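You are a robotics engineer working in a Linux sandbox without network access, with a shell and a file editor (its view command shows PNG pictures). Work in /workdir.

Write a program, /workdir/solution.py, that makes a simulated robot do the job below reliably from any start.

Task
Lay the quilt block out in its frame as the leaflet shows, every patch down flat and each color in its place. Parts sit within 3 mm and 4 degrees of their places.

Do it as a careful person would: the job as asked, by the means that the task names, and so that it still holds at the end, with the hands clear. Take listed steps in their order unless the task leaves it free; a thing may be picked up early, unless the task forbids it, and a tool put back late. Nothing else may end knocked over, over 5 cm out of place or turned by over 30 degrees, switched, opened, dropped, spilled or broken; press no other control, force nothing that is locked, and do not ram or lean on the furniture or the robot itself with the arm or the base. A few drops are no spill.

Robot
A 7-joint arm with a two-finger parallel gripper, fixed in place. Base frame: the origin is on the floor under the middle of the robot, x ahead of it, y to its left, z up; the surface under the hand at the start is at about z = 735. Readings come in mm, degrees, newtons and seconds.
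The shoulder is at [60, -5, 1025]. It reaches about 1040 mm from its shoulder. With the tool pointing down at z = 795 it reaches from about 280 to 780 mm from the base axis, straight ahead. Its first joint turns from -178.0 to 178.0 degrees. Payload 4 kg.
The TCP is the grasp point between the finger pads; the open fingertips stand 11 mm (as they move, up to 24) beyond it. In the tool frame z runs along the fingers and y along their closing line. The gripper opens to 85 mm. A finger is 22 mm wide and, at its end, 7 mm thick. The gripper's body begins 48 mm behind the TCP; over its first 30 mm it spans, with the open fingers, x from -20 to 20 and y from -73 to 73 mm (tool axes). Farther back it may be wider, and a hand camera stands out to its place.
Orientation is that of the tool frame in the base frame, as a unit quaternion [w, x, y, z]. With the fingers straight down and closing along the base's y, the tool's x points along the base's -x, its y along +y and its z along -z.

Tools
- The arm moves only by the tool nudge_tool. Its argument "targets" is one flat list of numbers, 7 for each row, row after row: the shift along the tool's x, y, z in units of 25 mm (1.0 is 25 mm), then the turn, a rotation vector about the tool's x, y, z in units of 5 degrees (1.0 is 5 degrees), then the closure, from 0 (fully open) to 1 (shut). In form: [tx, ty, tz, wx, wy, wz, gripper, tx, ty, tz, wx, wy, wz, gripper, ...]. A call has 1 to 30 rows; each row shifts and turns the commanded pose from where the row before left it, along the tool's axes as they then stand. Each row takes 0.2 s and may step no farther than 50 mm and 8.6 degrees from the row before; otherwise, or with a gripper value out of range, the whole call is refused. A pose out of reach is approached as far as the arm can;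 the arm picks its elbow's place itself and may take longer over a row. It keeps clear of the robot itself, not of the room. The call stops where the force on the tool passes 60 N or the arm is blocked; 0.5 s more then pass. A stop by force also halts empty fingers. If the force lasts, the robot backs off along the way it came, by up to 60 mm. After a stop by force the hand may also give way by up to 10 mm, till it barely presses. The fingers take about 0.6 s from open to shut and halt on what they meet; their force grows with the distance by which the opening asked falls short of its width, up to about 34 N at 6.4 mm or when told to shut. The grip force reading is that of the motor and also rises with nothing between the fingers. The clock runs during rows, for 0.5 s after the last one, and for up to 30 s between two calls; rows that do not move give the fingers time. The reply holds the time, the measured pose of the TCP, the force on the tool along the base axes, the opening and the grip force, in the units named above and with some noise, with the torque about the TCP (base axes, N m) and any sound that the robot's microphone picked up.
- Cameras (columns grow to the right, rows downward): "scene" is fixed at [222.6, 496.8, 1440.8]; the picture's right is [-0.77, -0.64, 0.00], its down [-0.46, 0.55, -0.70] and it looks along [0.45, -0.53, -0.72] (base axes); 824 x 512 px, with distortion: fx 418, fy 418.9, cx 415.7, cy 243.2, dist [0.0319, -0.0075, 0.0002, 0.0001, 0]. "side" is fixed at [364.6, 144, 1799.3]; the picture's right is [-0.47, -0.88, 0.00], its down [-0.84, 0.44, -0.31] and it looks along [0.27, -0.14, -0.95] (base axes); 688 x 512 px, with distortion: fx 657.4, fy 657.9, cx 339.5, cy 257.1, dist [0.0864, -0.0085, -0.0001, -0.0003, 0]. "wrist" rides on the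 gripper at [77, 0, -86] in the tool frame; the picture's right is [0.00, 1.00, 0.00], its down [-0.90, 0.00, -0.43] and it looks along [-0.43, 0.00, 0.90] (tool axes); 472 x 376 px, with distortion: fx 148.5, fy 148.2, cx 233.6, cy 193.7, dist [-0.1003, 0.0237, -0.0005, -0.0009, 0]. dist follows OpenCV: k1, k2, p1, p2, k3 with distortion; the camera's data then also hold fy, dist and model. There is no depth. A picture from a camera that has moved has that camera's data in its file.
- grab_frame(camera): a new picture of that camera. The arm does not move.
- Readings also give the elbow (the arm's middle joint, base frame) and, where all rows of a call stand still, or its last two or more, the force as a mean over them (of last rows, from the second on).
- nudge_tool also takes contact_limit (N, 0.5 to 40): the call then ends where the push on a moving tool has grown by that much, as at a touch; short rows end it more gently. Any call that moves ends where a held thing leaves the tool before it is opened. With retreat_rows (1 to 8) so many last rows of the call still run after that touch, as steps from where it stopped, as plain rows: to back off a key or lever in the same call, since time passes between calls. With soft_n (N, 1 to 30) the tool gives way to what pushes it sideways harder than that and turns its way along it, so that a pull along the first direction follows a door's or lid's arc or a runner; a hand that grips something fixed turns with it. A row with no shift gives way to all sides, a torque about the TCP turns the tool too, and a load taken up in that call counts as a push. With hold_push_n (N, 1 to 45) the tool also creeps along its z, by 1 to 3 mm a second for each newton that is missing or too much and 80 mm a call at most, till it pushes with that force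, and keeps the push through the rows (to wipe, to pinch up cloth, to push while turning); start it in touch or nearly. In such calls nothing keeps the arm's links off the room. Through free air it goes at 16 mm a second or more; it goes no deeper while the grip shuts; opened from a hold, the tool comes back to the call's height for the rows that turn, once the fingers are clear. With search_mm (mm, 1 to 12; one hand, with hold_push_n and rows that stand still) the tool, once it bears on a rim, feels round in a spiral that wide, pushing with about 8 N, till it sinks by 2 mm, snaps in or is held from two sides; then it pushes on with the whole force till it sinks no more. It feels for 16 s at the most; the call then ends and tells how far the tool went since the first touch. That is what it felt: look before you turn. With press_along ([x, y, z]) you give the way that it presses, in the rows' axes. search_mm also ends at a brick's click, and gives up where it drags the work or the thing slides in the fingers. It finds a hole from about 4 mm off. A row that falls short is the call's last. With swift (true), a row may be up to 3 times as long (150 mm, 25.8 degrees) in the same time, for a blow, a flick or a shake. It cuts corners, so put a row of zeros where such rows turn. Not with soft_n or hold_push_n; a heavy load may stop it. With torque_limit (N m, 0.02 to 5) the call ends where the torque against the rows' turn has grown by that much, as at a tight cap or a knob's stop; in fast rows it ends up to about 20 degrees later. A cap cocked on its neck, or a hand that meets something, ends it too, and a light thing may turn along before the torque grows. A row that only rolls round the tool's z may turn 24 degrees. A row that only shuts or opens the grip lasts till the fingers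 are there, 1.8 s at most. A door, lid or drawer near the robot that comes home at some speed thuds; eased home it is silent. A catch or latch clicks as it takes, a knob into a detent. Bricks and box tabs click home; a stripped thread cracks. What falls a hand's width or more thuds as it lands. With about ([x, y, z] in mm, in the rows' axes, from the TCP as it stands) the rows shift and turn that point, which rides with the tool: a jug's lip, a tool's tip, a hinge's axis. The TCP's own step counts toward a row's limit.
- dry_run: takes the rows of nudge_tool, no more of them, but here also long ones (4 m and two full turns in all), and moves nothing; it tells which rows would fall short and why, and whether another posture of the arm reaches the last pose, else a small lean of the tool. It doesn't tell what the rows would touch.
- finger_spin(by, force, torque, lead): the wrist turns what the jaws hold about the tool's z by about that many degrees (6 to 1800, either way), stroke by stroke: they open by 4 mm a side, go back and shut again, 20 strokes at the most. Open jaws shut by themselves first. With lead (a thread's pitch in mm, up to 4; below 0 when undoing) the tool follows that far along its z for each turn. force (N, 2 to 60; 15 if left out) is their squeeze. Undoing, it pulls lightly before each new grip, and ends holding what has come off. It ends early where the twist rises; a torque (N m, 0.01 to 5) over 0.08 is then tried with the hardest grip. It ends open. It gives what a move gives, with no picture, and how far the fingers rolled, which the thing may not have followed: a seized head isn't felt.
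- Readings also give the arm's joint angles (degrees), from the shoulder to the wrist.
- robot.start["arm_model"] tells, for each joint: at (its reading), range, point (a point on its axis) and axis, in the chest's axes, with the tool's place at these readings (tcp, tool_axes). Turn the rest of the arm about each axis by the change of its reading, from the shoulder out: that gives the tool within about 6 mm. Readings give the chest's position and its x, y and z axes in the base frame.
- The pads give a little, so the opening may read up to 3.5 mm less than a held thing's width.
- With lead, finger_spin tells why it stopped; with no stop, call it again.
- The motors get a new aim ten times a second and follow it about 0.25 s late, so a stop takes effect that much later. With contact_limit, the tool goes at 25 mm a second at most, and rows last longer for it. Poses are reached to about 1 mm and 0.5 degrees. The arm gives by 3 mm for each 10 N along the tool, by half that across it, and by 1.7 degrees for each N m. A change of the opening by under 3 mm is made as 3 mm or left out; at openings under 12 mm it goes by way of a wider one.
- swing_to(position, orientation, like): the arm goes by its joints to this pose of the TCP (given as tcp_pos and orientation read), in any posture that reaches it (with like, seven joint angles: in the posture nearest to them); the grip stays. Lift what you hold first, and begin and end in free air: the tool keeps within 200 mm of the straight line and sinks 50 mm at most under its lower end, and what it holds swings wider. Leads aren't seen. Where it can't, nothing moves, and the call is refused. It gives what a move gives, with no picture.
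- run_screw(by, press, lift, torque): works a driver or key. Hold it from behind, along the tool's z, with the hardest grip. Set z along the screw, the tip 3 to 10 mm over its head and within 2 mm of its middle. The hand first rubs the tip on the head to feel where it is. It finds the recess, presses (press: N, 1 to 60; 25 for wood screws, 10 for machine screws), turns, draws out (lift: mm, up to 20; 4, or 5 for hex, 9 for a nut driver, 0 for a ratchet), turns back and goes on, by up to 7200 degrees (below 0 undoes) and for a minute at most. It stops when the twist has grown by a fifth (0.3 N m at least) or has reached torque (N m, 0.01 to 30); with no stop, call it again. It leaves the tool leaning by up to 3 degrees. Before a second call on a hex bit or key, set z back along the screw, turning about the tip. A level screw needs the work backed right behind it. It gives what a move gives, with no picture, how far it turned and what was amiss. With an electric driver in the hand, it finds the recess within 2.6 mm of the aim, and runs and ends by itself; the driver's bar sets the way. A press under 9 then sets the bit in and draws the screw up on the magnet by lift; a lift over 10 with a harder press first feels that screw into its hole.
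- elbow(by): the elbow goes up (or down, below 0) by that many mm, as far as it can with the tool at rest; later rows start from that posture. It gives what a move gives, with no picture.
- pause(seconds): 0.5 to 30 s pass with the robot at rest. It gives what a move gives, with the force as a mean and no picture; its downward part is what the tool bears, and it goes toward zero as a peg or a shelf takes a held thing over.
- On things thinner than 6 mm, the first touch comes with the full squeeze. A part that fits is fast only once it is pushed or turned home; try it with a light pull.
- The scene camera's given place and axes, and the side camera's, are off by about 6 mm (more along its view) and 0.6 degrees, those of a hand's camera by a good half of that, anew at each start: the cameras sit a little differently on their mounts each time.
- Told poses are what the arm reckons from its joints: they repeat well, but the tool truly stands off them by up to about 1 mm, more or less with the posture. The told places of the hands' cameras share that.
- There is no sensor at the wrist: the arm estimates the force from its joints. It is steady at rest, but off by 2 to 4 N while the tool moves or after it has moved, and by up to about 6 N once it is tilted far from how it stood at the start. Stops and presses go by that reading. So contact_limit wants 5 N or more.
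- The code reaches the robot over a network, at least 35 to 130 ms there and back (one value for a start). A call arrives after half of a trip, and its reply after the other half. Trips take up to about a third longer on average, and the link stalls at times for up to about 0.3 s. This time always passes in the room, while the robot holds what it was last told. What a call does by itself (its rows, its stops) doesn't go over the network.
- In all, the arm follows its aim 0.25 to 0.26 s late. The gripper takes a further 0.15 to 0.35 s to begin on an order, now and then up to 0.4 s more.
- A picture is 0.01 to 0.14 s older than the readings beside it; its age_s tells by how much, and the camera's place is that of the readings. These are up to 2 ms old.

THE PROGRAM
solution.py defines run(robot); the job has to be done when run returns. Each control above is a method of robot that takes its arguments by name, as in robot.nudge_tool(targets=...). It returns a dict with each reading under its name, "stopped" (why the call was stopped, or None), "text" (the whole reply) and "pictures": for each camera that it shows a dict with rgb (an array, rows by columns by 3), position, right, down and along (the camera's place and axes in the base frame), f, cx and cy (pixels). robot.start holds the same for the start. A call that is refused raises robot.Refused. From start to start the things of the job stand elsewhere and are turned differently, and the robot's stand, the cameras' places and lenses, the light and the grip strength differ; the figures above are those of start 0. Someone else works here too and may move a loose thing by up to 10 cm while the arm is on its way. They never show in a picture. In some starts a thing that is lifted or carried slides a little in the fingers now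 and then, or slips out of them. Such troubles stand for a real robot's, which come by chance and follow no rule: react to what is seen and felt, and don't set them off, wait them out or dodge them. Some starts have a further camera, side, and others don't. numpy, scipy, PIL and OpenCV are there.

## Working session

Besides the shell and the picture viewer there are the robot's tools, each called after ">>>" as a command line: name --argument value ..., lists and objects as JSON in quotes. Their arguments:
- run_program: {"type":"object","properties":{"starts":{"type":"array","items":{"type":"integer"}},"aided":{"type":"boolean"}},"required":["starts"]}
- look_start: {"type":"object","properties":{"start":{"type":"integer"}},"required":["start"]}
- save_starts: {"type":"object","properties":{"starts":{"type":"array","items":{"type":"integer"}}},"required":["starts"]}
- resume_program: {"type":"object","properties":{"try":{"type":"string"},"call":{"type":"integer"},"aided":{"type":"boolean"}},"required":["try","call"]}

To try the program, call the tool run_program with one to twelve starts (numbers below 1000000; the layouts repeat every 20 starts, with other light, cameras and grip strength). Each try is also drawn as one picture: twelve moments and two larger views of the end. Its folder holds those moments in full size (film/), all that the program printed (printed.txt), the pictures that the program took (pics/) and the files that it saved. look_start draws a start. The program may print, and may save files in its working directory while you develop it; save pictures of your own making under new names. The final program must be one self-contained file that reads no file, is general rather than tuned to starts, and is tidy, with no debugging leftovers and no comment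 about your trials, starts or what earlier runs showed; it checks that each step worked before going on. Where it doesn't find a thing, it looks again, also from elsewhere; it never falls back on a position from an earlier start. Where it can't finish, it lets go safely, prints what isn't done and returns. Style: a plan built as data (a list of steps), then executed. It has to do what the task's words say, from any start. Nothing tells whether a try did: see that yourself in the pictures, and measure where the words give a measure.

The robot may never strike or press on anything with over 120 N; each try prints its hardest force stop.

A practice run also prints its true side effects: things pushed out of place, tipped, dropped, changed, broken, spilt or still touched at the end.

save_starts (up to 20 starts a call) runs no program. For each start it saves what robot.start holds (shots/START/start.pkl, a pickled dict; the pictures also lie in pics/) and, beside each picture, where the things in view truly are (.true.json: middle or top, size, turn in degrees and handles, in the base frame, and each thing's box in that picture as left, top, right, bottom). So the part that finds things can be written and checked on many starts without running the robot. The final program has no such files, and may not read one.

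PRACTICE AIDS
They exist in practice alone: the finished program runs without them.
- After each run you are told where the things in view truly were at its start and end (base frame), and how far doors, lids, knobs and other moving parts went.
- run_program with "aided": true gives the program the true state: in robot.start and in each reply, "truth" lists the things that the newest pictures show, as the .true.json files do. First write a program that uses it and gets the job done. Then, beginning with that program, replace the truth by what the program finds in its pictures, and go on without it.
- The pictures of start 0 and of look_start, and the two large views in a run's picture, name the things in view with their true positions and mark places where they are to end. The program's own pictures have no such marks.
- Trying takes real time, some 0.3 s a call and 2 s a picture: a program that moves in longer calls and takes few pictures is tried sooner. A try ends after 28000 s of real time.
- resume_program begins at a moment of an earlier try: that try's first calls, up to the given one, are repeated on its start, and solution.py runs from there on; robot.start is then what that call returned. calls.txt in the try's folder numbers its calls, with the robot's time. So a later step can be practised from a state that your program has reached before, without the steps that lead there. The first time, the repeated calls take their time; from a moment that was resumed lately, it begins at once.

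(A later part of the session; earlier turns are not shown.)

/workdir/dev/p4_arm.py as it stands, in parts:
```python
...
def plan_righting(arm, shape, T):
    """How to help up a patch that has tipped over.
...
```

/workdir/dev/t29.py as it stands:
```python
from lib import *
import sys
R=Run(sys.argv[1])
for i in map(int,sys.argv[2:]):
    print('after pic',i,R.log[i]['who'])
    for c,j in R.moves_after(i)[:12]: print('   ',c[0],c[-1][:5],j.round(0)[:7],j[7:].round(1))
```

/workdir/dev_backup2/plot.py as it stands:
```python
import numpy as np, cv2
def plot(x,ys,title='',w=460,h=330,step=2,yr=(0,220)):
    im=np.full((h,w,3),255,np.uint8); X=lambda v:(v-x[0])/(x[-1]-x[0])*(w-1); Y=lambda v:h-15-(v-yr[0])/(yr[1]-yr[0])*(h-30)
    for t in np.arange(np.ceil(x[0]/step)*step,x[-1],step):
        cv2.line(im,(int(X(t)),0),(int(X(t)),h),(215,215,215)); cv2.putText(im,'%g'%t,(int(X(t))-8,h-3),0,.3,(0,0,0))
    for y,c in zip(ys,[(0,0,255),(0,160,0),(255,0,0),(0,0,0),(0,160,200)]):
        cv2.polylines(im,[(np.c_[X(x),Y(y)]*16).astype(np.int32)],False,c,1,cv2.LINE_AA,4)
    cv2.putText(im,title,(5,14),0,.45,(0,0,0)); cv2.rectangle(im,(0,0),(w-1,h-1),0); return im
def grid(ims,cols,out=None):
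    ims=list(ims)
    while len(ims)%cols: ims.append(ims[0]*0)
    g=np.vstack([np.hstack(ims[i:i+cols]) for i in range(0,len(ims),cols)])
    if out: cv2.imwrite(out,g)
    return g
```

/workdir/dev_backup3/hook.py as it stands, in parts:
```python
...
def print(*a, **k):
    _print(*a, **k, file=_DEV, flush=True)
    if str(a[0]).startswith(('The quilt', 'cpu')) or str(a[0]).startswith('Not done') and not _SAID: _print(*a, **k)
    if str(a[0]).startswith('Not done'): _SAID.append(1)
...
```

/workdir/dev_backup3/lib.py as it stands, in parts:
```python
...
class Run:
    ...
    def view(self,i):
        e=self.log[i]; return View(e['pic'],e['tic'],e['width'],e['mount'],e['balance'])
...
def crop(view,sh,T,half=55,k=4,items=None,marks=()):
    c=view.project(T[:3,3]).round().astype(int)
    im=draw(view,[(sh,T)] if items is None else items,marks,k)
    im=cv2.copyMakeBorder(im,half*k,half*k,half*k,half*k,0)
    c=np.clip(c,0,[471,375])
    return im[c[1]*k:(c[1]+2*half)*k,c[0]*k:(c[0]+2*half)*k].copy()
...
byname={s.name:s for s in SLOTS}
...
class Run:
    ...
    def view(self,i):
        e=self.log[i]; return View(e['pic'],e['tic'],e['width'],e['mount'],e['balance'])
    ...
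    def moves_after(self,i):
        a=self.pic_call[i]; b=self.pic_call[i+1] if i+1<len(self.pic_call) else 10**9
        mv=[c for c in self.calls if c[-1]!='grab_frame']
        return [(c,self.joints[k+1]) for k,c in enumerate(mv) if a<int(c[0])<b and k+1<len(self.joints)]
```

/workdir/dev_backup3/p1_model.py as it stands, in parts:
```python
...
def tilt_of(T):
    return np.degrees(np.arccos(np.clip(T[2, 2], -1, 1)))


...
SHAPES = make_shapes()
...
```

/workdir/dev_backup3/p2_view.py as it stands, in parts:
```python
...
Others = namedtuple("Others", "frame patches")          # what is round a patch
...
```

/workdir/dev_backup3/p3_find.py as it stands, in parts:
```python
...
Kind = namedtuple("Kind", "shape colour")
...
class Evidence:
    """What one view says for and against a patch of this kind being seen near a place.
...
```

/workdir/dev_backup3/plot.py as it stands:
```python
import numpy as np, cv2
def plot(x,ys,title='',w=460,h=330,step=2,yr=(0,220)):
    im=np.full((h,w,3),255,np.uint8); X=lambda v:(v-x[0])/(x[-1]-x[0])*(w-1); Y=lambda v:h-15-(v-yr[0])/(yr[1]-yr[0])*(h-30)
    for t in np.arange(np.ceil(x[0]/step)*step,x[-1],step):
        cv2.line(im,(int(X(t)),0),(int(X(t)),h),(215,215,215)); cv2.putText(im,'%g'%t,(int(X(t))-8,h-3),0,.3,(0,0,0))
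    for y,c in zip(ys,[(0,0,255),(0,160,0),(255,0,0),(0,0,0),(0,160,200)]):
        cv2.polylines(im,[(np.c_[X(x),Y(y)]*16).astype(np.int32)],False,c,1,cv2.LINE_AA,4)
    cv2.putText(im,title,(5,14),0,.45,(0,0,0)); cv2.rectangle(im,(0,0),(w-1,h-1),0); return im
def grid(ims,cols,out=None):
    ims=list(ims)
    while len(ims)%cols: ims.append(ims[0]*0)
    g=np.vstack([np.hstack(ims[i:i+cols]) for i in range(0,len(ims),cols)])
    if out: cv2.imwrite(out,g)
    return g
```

View /workdir/v/a.png

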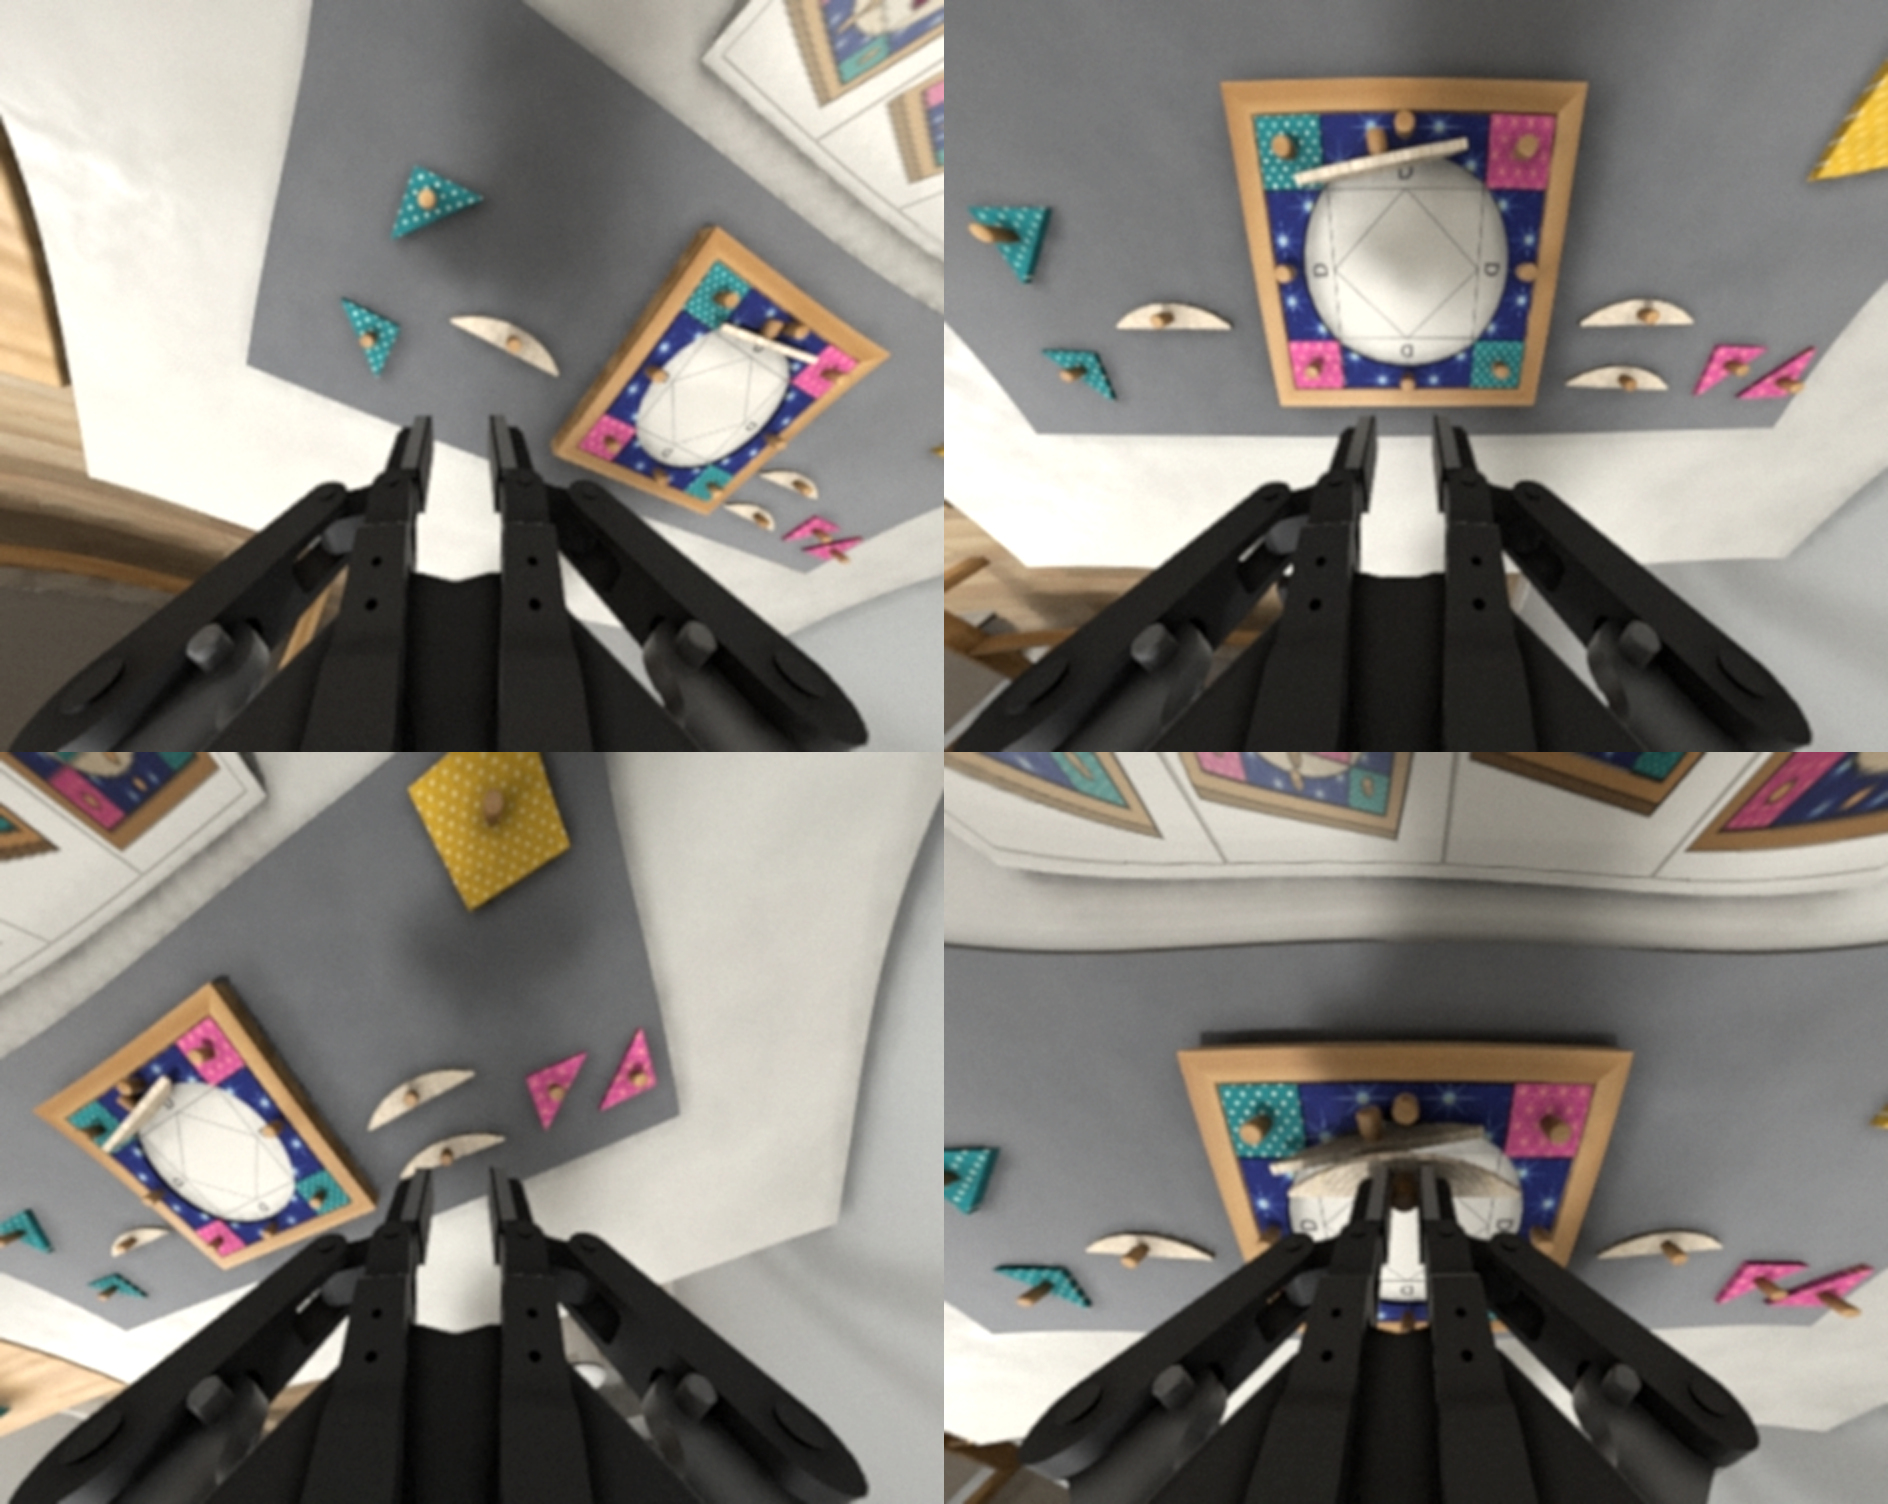

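```bash
cd /workdir/dev; cat > t28.py <<'EOF'
from lib import *
class A(Arm):
    def __init__(s): s.shoulder=np.array([60,0,1025.]); s.stretch=720; s.hand=290
ims=[]
for name,ids in (('012_start21',(149,158,180,233)),('012_start29',(172,181,217,226)),('012_start20',(116,154))):
  R=Run(name)
  for s in R.study:
    T=s['result'][0]
    if s['ids'][-1] not in ids: continue
    tool,op,turn=plan_righting(A(),SHAPES[s['kind'][0]],T)
    mv=R.moves_after(s['ids'][-1])
    print(name,s['ids'][-1],'tilt %.0f'%tilt_of(T),'root',T[:3,3].round(),'tool',tool[:3,3].round(1), 'lean',round(180-tilt_of(tool)))
    for c,j in mv[1:5]: print('    ',c[0],((j[7:]-tool[:3,3])@tool[:3,:3]).round(1))
    if s['ids'][-1] in (149,172,116): ims+=[crop(R.view(i),SHAPES['curve'],T,half=45,k=4) for i in s['ids']]
cv2.imwrite('/workdir/v/a.png',np.vstack([np.hstack(ims[k:k+5]) for k in range(0,len(ims),5)]))
EOF
python3 t28.py
```

```text
012_start21 149 tilt 126 root [ 612. -151.  756.] tool [ 624.2 -137.   766.3] lean 11
     510 [-10.2   0.3 -49.3]
     511 [  0.3  -0.1 -23.8]
     512 [  0.    0.  -23.7]
     513 [ -7.    0.6 -60.2]
012_start21 158 tilt 127 root [ 611. -152.  757.] tool [ 623.7 -137.1  766.5] lean 12
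     534 [-10.4   0.  -48.6]
     535 [ -0.2   0.5 -23.5]
     536 [ -0.1   0.7 -23.5]
     537 [ -8.    0.5 -59.4]
012_start21 180 tilt 128 root [ 611. -152.  756.] tool [ 623.1 -136.8  765.6] lean 13
     597 [-11.5   0.2 -48.9]
     598 [  0.4   0.1 -24.7]
     599 [  0.4   0.1 -24.7]
     600 [ -8.6   0.1 -60.7]
012_start21 233 tilt 127 root [ 609. -152.  756.] tool [ 621.2 -136.5  766.2] lean 12
     746 [-11.    0.2 -49.2]
     747 [ -0.5  -0.3 -23.7]
     748 [ -0.2  -0.3 -23.8]
     749 [ -7.6   0.2 -59.9]
012_start29 172 tilt 125 root [593. -59. 772.] tool [611.3 -60.1 782.8] lean 10
     596 [ -8.   -0.1 -49.1]
     597 [  0.1  -0.1 -23.7]
     598 [ 0.1 -0.6 -6.8]
     599 [ -6.2  -0.4 -43.8]
012_start29 181 tilt 123 root [593. -56. 771.] tool [611.2 -59.7 781.8] lean 8
     620 [ -7.4   0.2 -50.1]
     621 [ -0.1  -0.2 -23.4]
     622 [-0.3 -0.2 -7.5]
     623 [ -5.2  -0.3 -45.6]
012_start29 217 tilt 119 root [596. -49. 770.] tool [610.6 -58.4 782.3] lean 4
     716 [ -3.6  -0.1 -49.8]
     717 [ -0.1   0.5 -23.6]
     718 [-0.5 -0.2 -6.4]
     719 [ -2.8  -0.2 -44.5]
012_start29 226 tilt 118 root [596. -48. 770.] tool [610.8 -57.3 783. ] lean 3
     740 [ -2.5   0.  -49.7]
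     741 [ -0.1  -0.1 -24.5]
     742 [-0.3 -0.3 -5.4]
     743 [-0.4 -0.2 -6.5]
012_start20 116 tilt 126 root [703. 161. 756.] tool [721.2 154.6 766.7] lean 11
     388 [ -9.5   0.4 -49.2]
     389 [ -1.4   0.3 -25.3]
     390 [ -1.3   0.6 -24.8]
     391 [ -5.7   0.5 -42.3]
012_start20 154 tilt 126 root [703. 162. 757.] tool [720.9 155.4 767.1] lean 11
     514 [ -9.5  -0.4 -48.3]
     515 [ -0.3   0.2 -24.2]
     516 [ 0.1 -0.8 -2.1]
     517 [-0.4 -0.  -2.7]
```

View /workdir/v/a.png

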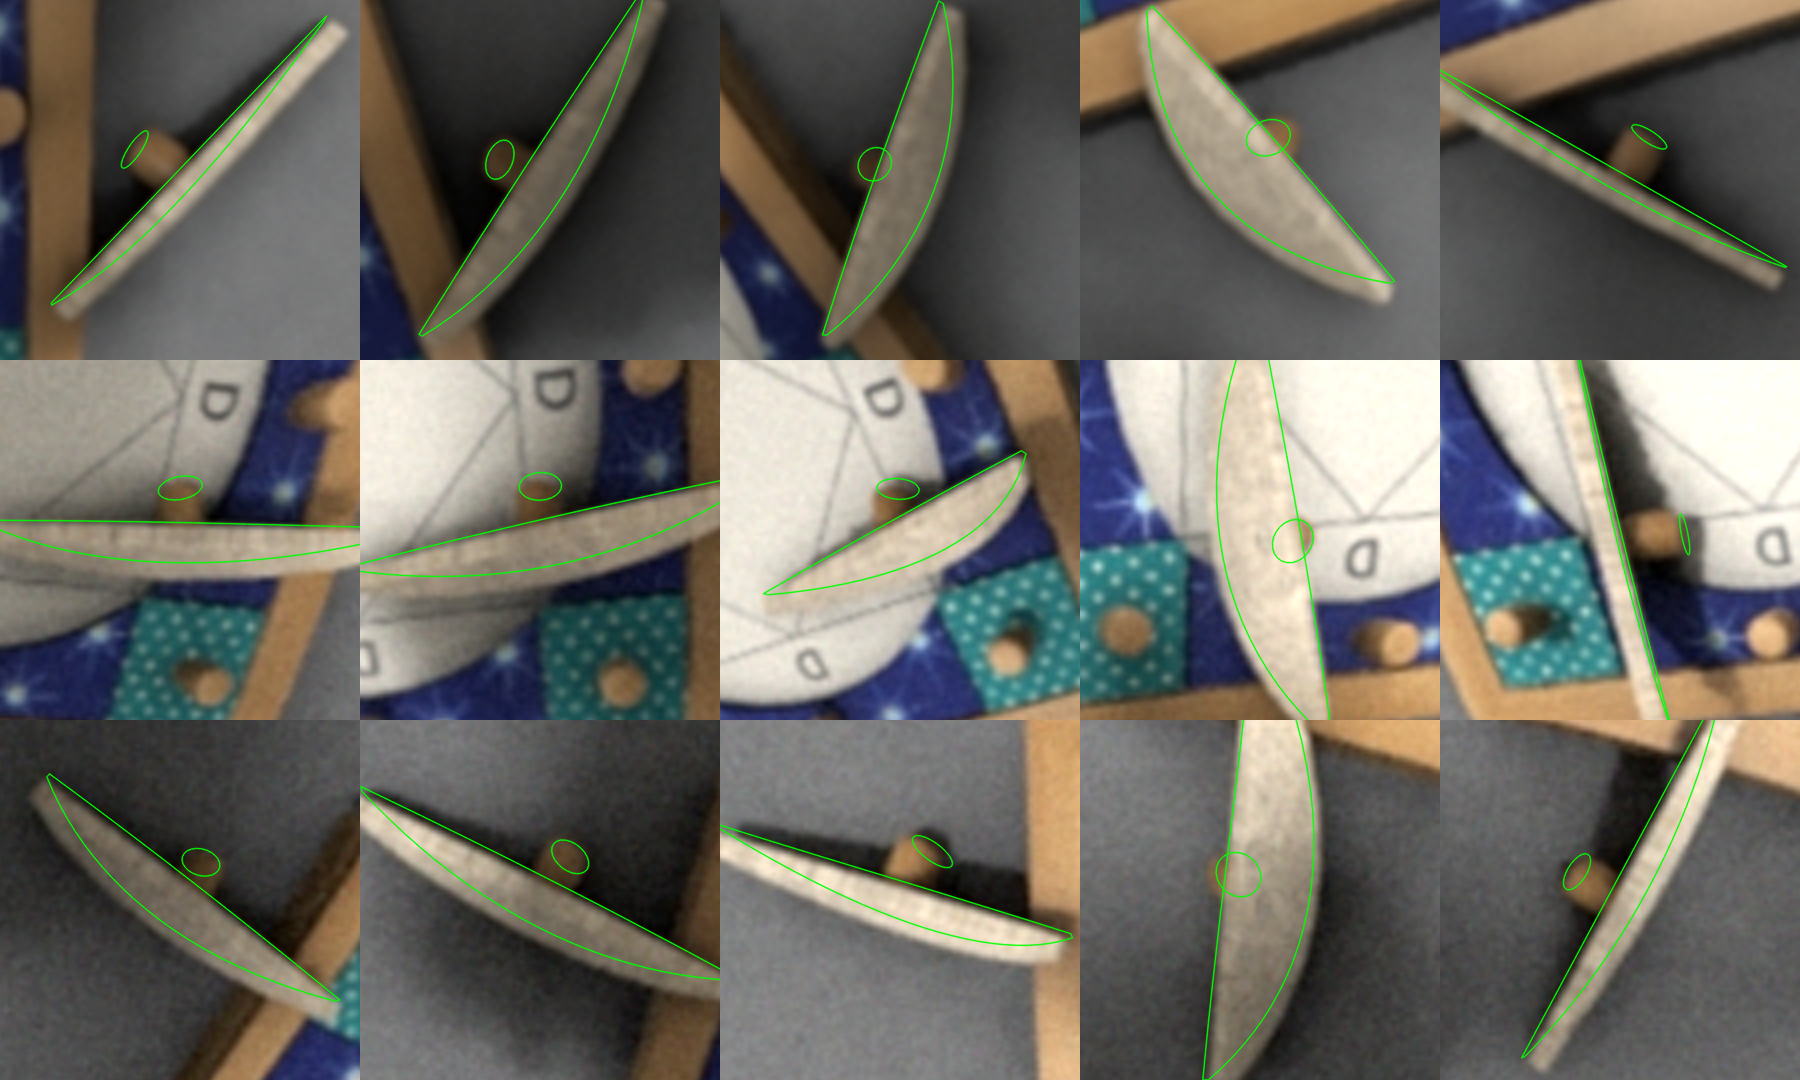

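```bash
cd /workdir/dev; for r in 20 29 8; do grep -n -B5 -A3 "fell short" ../runs/012_start$r/dev.txt | grep -v "loose\|astray" | cut -c1-200; done; python3 t29.py 012_start20 116 139 | cut -c1-150;  python3 t29.py 012_start29 163; python3 t29.py 012_start8 108 109 110 111 112 113 114 115 116 117 118 | cut -c1-150
```

```text
334-    [pic 111]  above 1 0.26
335-    [pic 112]    [pic 113]    [pic 114]    [pic 115]    [pic 116]  TRUE study [-0.56  0.86  2.19] yaw -13.3 tilt 116
336-  study [703.21 160.9  756.42] tilt 126 quality 1.05
337-  righting [0, np.float64(55.0), 0] 28.0 twist -32.32599615040809 to tilt 59.999999999999986 [690.87 199.74]
338-Setback in 'lay the far cream curve': the fingers met something on their way down
339:Setback in 'lay the far cream curve': the arm fell short of a pose
340-far cream curve
--
430-    [pic 143]  above 1 0.26
431:    [pic 144]    [pic 145]    [pic 146]Setback in 'lay the left cream curve': the arm fell short of a pose
432-left cream curve
485-    [pic 163]  examine [ 529.98 -213.79  749.29] 0.3 1.0 56
486-  grasp 0.3 lean 0 twist 22.0 at [ 530.01 -213.77  749.41] from above [ 0.02 -0.08 -0.17  0.    0.   -0.02]
487-  width 12.3 [-0.01  0.37 -0.31  0.   -0.01 -0.06]
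488-DROP left cream curve [-21.   9.]
489-Setback in 'lay the left cream curve': test drop
490:Setback in 'lay the left cream curve': the arm fell short of a pose
491-left cream curve
492-    [pic 164]
493-ODD cream curve patch [596.0, -59.0, 768.0] yaw -83.0 tilt 122 [738.0, 799.0] pic 164
356-    [pic 112]  above 1 0.65
357-    [pic 113]  examine [634.68 141.67 763.99] 14.4 0.82 40
358:    [pic 114]    [pic 115]    [pic 116]Setback in 'lay the near cream curve': the arm fell short of a pose
359-near cream curve
after pic 116 ['look_down', 'study', 'take', 'lay']
    387 nudge [ 22.  68.  18.  26. -17.  88. -92.] [726.1 226.5 852.7]
    388 nudge [ 11.  81.   9.   2. -14. 106. -31.] [721.1 154.2 816.9]
    389 nudge [ 10.  84.   9.   1. -14. 104. -30.] [724.4 153.2 791.8]
    390 nudge [ 11.  84.  11.   2. -16. 104. -30.] [724.3 152.9 791.3]
    391 nudge [ 11.  82.  16.   2. -22. 105. -30.] [723.4 153.3 809.3]
    392 nudge [ 11.  79.  24.   2. -30. 108. -31.] [721.1 152.6 842.6]
    393 swing [-0. 20. -0. 88. -0. 72.  0.] [ 500.3   -0.2 1014.4]
    394 nudge [-0. 20. -0. 88. -0. 72.  0.] [ 500.5   -0.1 1014.1]
    395 nudge [-0. 20. -0. 88. -0. 72.  0.] [ 500.5   -0.1 1014.1]
    396 nudge [22. 43. -8. 68.  6. 70. -4.] [576.  256.1 917. ]
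after pic 139 ['look_down', 'study', 'take', 'lay']
    464 nudge [-17.  61. -21.  44.  19.  77.  89.] [ 718.6 -113.8  852.9]
    465 nudge [  8.  46.  23.  80. -19.  58. -90.] [614.4 -46.7 838.1]
    466 nudge [  7.  48.  22.  81. -20.  55. -90.] [614.2 -45.8 811.3]
    467 nudge [  7.  50.  21.  82. -21.  52. -89.] [613.8 -46.2 787. ]
    468 nudge [  7.  50.  21.  82. -21.  52. -89.] [613.8 -46.3 787. ]
    469 nudge [  8.  44.  23.  79. -19.  60. -91.] [613.6 -46.3 857.1]
    470 nudge [ 16.  54.  52. 128.  28. -53. -51.] [ 624.6 -198.   850.1]
    471 nudge [ 15.  62.  49. 127.  22. -60. -50.] [ 624.8 -197.5  800. ]
    472 nudge [ 14.  66.  47. 126.  19. -62. -50.] [ 624.8 -197.3  777. ]
    473 nudge [ 14.  66.  47. 126.  19. -62. -50.] [ 624.9 -197.3  776.9]
    474 nudge [ 15.  58.  50. 127.  25. -57. -50.] [ 625.1 -197.6  826.3]
    475 nudge [ 15.  58.  50. 127.  25. -57. -50.] [ 625.1 -197.6  826.3]
after pic 163 ['examine', 'take', 'lay', 'execute']
    567 nudge [ -56.   60.  -61.   89. -124.  -65.  159.] [ 529.6 -213.2  800.8]
    568 nudge [ -55.   62.  -59.   90. -122.  -63.  158.] [ 530.  -213.4  776.4]
    569 nudge [ -55.   62.  -59.   90. -122.  -63.  158.] [ 530.  -213.4  776.6]
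    570 nudge [ -56.   58.  -62.   88. -126.  -68.  161.] [ 530.  -213.9  826.9]
    571 nudge [ -41.   92. -111.   87.  -87. -111.  175.] [576.3 -82.6 826.5]
    572 nudge [ -41.   91. -110.   87.  -88. -110.  175.] [576.4 -82.8 827.3]
    573 nudge [ -39.   84. -117.   81.  -92. -118.  176.] [574.7 -81.6 912.3]
    574 swing [-2. 20. -2. 88.  1. 72. -0.] [ 500.1    0.2 1014.5]
    575 nudge [-2. 20. -2. 88.  1. 72. -0.] [ 500.3    0.1 1014.4]
    576 nudge [-2. 20. -2. 88.  1. 72. -0.] [ 500.3    0.1 1014.5]
    577 nudge [-22.  42.   9.  69.  -6.  70.   4.] [ 574.7 -254.8  917.4]
after pic 108 ['examine', 'take', 'lay', 'execute']
    376 nudge [  35.   66.   50.   53.  134.  -76. -158.] [685.  198.6 800.3]
    377 nudge [  35.   68.   50.   54.  133.  -74. -158.] [684.4 199.3 776.8]
    378 nudge [  35.   68.   50.   54.  133.  -74. -158.] [684.5 199.4 776.9]
    379 nudge [  35.   65.   51.   52.  134.  -80. -159.] [685.2 199.4 826.9]
    380 nudge [  32.   50.   56.   94.  134.  -62. -142.] [560.5   0.8 826.3]
    381 nudge [  32.   50.   56.   94.  134.  -62. -142.] [560.5   0.9 826.2]
    382 nudge [  32.   50.   56.   94.  134.  -62. -142.] [560.5   0.9 826.3]
    383 nudge [  52.   50.   54.   70.  141.  -78. -154.] [575.3 256.4 918.1]
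after pic 109 ['look_down', 'survey', 'choose', 'lay']
    385 nudge [   1.   53.   62.   70.  135.  -82. -151.] [ 576.2 -255.6  918.2]
after pic 110 ['look_down', 'survey', 'choose', 'lay']
    387 nudge [  33.   44.   60.   86.  141.  -73. -148.] [567.7   0.4 917.9]
after pic 111 ['look_down', 'survey', 'choose', 'lay']
    389 nudge [  44.   51.   53.   91.  135.  -62. -144.] [559.6 130.3 825.4]
after pic 112 ['look_down', 'examine', 'take', 'lay']
    391 nudge [  38.   58.   52.   72.  135.  -71. -149.] [634.6 143.1 826.9]
after pic 113 ['examine', 'take', 'lay', 'execute']
    393 nudge [  50.   51.   52.   82.  138.  -67. -149.] [563.9 218.2 853.4]
after pic 114 ['look_down', 'study', 'take', 'lay']
    395 nudge [  45.   49.   55.   89.  137.  -65. -146.] [560.4 130.2 853.2]
after pic 115 ['look_down', 'study', 'take', 'lay']
    397 nudge [  37.   48.   56.   93.  137.  -64. -144.] [557.9  42.7 853.6]
after pic 116 ['look_down', 'study', 'take', 'lay']
    399 nudge [  54.   89.  118.   94.   93. -117. -176.] [530.2 143.2 853.5]
    400 nudge [  54.   80.  118.   90.  102. -118. -176.] [529.3 141.4 924.5]
    401 swing [-2. 20. -3. 88.  1. 72. -1.] [ 499.8   -0.3 1014.2]
    402 nudge [-2. 20. -3. 88.  1. 72. -1.] [ 499.8   -0.3 1014.2]
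    403 nudge [-2. 20. -3. 88.  1. 72. -1.] [ 499.7   -0.3 1014.2]
    404 nudge [-22.  42.   9.  69.  -6.  70.   4.] [ 576.1 -254.9  918.1]
after pic 117 ['look_down', 'survey', 'choose', 'lay']
    406 nudge [23. 42. -6. 68.  4. 70. -3.] [575.7 256.2 918.2]
after pic 118 ['look_down', 'survey', 'choose', 'lay']
    408 nudge [ 0. 33.  1. 85. -1. 62.  1.] [568.    0.1 918.5]
```

```bash
cd /workdir/dev; cat > t31.py <<'EOF'
from lib import *
def unexplained(view, kind, place, others):
    e = Evidence(view, kind, place, others)
    plate, knob = np.maximum(e.maps[:2], 0)
    score = np.sqrt(cv2.GaussianBlur(plate, (0,0), 10) * cv2.GaussianBlur(knob, (0,0), 4))
    i=np.unravel_index(score.argmax(),score.shape)
    return score.max(), e.corner+[*i,0]
for name in ['012_start41','012_start21','012_start29','012_start23','012_start20','012_start8','011_start29','011_start23']:
    R=Run(name); last=None
    for i,e in enumerate(R.log):
        if e['who'][1]!='survey' or i<12: continue
        v=R.view(i); F=e['frame']
        if np.linalg.norm(v.eye[:2]-F[:2,3]-[15,0])>30: continue
        laid=[(SHAPES[byname[n].kind.shape],F@T) for n,T in e['laid'].items()]
        nxt=[x for x in R.log[i:i+8] if x['who'][1]!='survey']
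        known=laid+[(SHAPES[k[0]],T) for k,T in e['loose']]
        kind=Kind('curve','cream') if len(laid)>=8 else Kind('arch','navy')
        odd=[t for t in e['truth'] if kind.shape in t['name'] and t['tilt']>2]
        key=str([(np.round(np.array(t['centre'])/15)) for t in odd])
        if key==last: continue
        last=key
        res=[unexplained(v,kind,F[:3,3]+[0,dy,5],Others(F,known)) for dy in (-200,0,200)]
        print(name,i,kind.shape,' | '.join('%.2f %s'%(s,p[:2].round()) for s,p in res),'   TRUE',[(t['centre'][:2],t['tilt']) for t in odd])
EOF
python3 t31.py
```

```text
012_start41 39 arch 0.00 [ 688. -214.] | 0.70 [722.   3.] | 0.00 [510.  80.]    TRUE [([710.0, 3.0], 4)]
012_start41 63 arch 0.03 [ 693. -126.] | 0.00 [ 510. -122.] | 0.00 [510.  78.]    TRUE []
012_start41 111 curve 0.13 [ 714. -299.] | 0.66 [711.  17.] | 0.00 [510.  79.]    TRUE [([708.0, 16.0], 90)]
012_start41 121 curve 0.13 [ 706. -300.] | 0.91 [681. -29.] | 0.00 [510.  79.]    TRUE [([708.0, 16.0], 90), ([679.0, -28.0], 7)]
012_start41 136 curve 0.13 [ 704. -300.] | 0.66 [712.  17.] | 0.00 [682. 198.]    TRUE [([708.0, 16.0], 90)]
012_start21 18 arch 0.00 [ 510. -320.] | 0.00 [ 510. -120.] | 0.00 [510.  80.]    TRUE []
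012_start21 44 arch 0.00 [ 510. -320.] | 0.00 [ 510. -120.] | 0.78 [740. 139.]    TRUE [([727.0, 132.0], 17)]
012_start21 62 arch 0.00 [ 510. -320.] | 0.72 [628.  90.] | 0.72 [628.  89.]    TRUE []
012_start21 91 arch 0.00 [ 510. -320.] | 0.69 [634. -68.] | 0.00 [510.  80.]    TRUE [([634.0, -55.0], 3)]
012_start21 111 curve 0.12 [ 719. -298.] | 0.00 [ 510. -120.] | 0.00 [510.  80.]    TRUE [([593.0, 101.0], 90)]
012_start21 120 curve 0.12 [ 704. -300.] | 0.00 [ 510. -120.] | 0.75 [685. 205.]    TRUE [([688.0, 206.0], 90)]
012_start21 133 curve 0.11 [ 720. -298.] | 0.89 [686.  -6.] | 0.00 [510.  80.]    TRUE []
012_start21 143 curve 0.76 [ 615. -141.] | 0.00 [ 510. -120.] | 0.00 [510.  80.]    TRUE [([615.0, -147.0], 117)]
012_start21 174 curve 0.77 [ 614. -141.] | 0.00 [ 510. -120.] | 0.13 [640. 175.]    TRUE [([633.0, 177.0], 115), ([614.0, -148.0], 116)]
012_start21 236 curve 0.77 [ 613. -142.] | 0.00 [ 510. -120.] | 0.00 [510.  80.]    TRUE [([613.0, -148.0], 114)]
012_start29 39 arch 0.00 [ 511. -319.] | 0.00 [ 511. -119.] | 0.00 [511.  81.]    TRUE []
012_start29 96 arch 0.00 [ 511. -318.] | 0.69 [651.  51.] | 0.00 [511.  82.]    TRUE [([645.0, 56.0], 4)]
012_start29 116 curve 0.12 [ 729. -296.] | 0.77 [664.  62.] | 0.00 [512.  82.]    TRUE [([659.0, 59.0], 113)]
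012_start29 129 curve 0.13 [ 702. -299.] | 0.00 [ 512. -118.] | 0.77 [710. 143.]    TRUE [([712.0, 148.0], 144)]
012_start29 148 curve 0.12 [ 728. -297.] | 0.00 [ 512. -118.] | 0.59 [684. 202.]    TRUE [([687.0, 200.0], 110)]
012_start29 166 curve 0.13 [ 727. -297.] | 0.78 [599. -59.] | 0.00 [511.  81.]    TRUE [([596.0, -59.0], 122)]
012_start29 202 curve 0.12 [ 718. -298.] | 0.79 [602. -53.] | 0.00 [511.  81.]    TRUE [([599.0, -52.0], 113)]
012_start23 34 arch 0.00 [ 509. -319.] | 0.00 [ 509. -119.] | 0.00 [509.  81.]    TRUE []
012_start23 101 curve 0.11 [ 699. -299.] | 0.74 [698.  27.] | 0.00 [509.  81.]    TRUE [([695.0, 25.0], 101)]
012_start23 132 curve 0.79 [ 562. -158.] | 0.01 [691. -40.] | 0.00 [509.  81.]    TRUE [([561.0, -163.0], 110)]
012_start23 148 curve 0.13 [ 702. -298.] | 0.84 [628.  69.] | 0.00 [509.  81.]    TRUE []
012_start23 178 curve 0.12 [ 702. -299.] | 0.81 [629.  23.] | 0.00 [509.  81.]    TRUE [([628.0, 24.0], 90)]
012_start23 191 curve 0.12 [ 711. -298.] | 0.71 [618.  24.] | 0.00 [509.  81.]    TRUE [([621.0, 22.0], 104)]
012_start20 35 arch 0.00 [ 511. -320.] | 0.00 [ 511. -120.] | 0.00 [511.  80.]    TRUE []
012_start20 75 arch 0.00 [ 511. -320.] | 0.68 [653.  47.] | 0.00 [511.  80.]    TRUE [([646.0, 52.0], 4)]
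012_start20 95 curve 0.12 [ 710. -299.] | 0.88 [697.   1.] | 0.00 [511.  80.]    TRUE [([696.0, 1.0], 7)]
012_start20 105 curve 0.12 [ 716. -299.] | 0.00 [ 511. -120.] | 0.85 [533. 212.]    TRUE []
012_start20 110 curve 0.11 [ 707. -299.] | 0.00 [ 511. -120.] | 0.85 [534. 210.]    TRUE [([707.0, 160.0], 116)]
012_start20 132 curve 0.10 [ 701. -300.] | 0.78 [616. -41.] | 0.76 [709. 151.]    TRUE [([616.0, -37.0], 90), ([707.0, 160.0], 116)]
012_start20 142 curve 0.11 [ 706. -299.] | 0.01 [705.  -8.] | 0.77 [709. 151.]    TRUE [([707.0, 160.0], 116)]
012_start20 166 curve 0.46 [594. -94.] | 0.47 [594. -94.] | 0.00 [511.  80.]    TRUE [([597.0, -94.0], 104)]
012_start20 182 curve 0.11 [ 700. -301.] | 0.85 [566. -21.] | 0.00 [511.  80.]    TRUE [([568.0, -20.0], 5)]
012_start20 211 curve 0.10 [ 698. -302.] | 0.83 [636. -63.] | 0.00 [511.  80.]    TRUE [([633.0, -58.0], 110)]
012_start8 43 arch 0.00 [ 510. -319.] | 0.66 [641.  43.] | 0.00 [510.  81.]    TRUE []
012_start8 92 curve 0.13 [ 713. -299.] | 0.65 [624.  25.] | 0.01 [525. 210.]    TRUE [([624.0, 25.0], 90)]
012_start8 111 curve 0.11 [ 699. -301.] | 0.00 [ 510. -120.] | 0.87 [635. 148.]    TRUE [([634.0, 143.0], 15)]
012_start8 133 curve 0.13 [ 703. -300.] | 0.86 [570.   5.] | 0.00 [510.  80.]    TRUE [([572.0, 7.0], 8)]
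012_start8 156 curve 0.11 [ 702. -299.] | 0.00 [ 510. -119.] | 0.75 [614. 159.]    TRUE [([614.0, 165.0], 110)]
011_start29 28 arch 0.00 [ 512. -318.] | 0.00 [ 512. -118.] | 0.00 [512.  82.]    TRUE []
011_start29 53 arch 0.74 [ 736. -163.] | 0.00 [ 512. -118.] | 0.00 [512.  82.]    TRUE [([722.0, -157.0], 13)]
011_start29 117 curve 0.12 [ 724. -298.] | 0.90 [706.  -1.] | 0.00 [512.  82.]    TRUE []
011_start29 131 curve 0.51 [587. -92.] | 0.51 [588. -92.] | 0.00 [512.  82.]    TRUE [([586.0, -92.0], 110)]
011_start29 152 curve 0.15 [ 704. -299.] | 0.74 [616. -29.] | 0.00 [512.  82.]    TRUE [([616.0, -26.0], 104)]
011_start29 170 curve 0.12 [ 709. -298.] | 0.77 [626. -25.] | 0.00 [512.  82.]    TRUE [([626.0, -23.0], 104)]
011_start29 179 curve 0.12 [ 700. -300.] | 0.80 [630. -23.] | 0.00 [512.  82.]    TRUE [([630.0, -21.0], 104)]
011_start29 222 curve 0.14 [ 718. -298.] | 0.67 [635.  36.] | 0.00 [512.  82.]    TRUE [([634.0, 35.0], 104)]
011_start23 15 arch 0.00 [ 761. -213.] | 0.00 [ 564. -142.] | 0.00 [564.  58.]    TRUE []
011_start23 97 curve 0.13 [ 709. -301.] | 0.75 [653. -55.] | 0.00 [564.  58.]    TRUE [([655.0, -52.0], 8)]
011_start23 107 curve 0.10 [ 717. -300.] | 0.00 [ 564. -142.] | 0.00 [564.  58.]    TRUE []
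011_start23 125 curve 0.12 [ 745. -297.] | 0.69 [627. -70.] | 0.00 [564.  58.]    TRUE [([631.0, -66.0], 5)]
011_start23 138 curve 0.77 [ 614. -148.] | 0.00 [ 564. -142.] | 0.00 [564.  58.]    TRUE []
011_start23 174 curve 0.12 [ 742. -298.] | 0.59 [656. -15.] | 0.00 [563.  58.]    TRUE [([658.0, -12.0], 110)]
011_start23 223 curve 0.16 [ 706. -302.] | 0.00 [756. -29.] | 0.71 [684. 143.]    TRUE [([686.0, 151.0], 110)]
```

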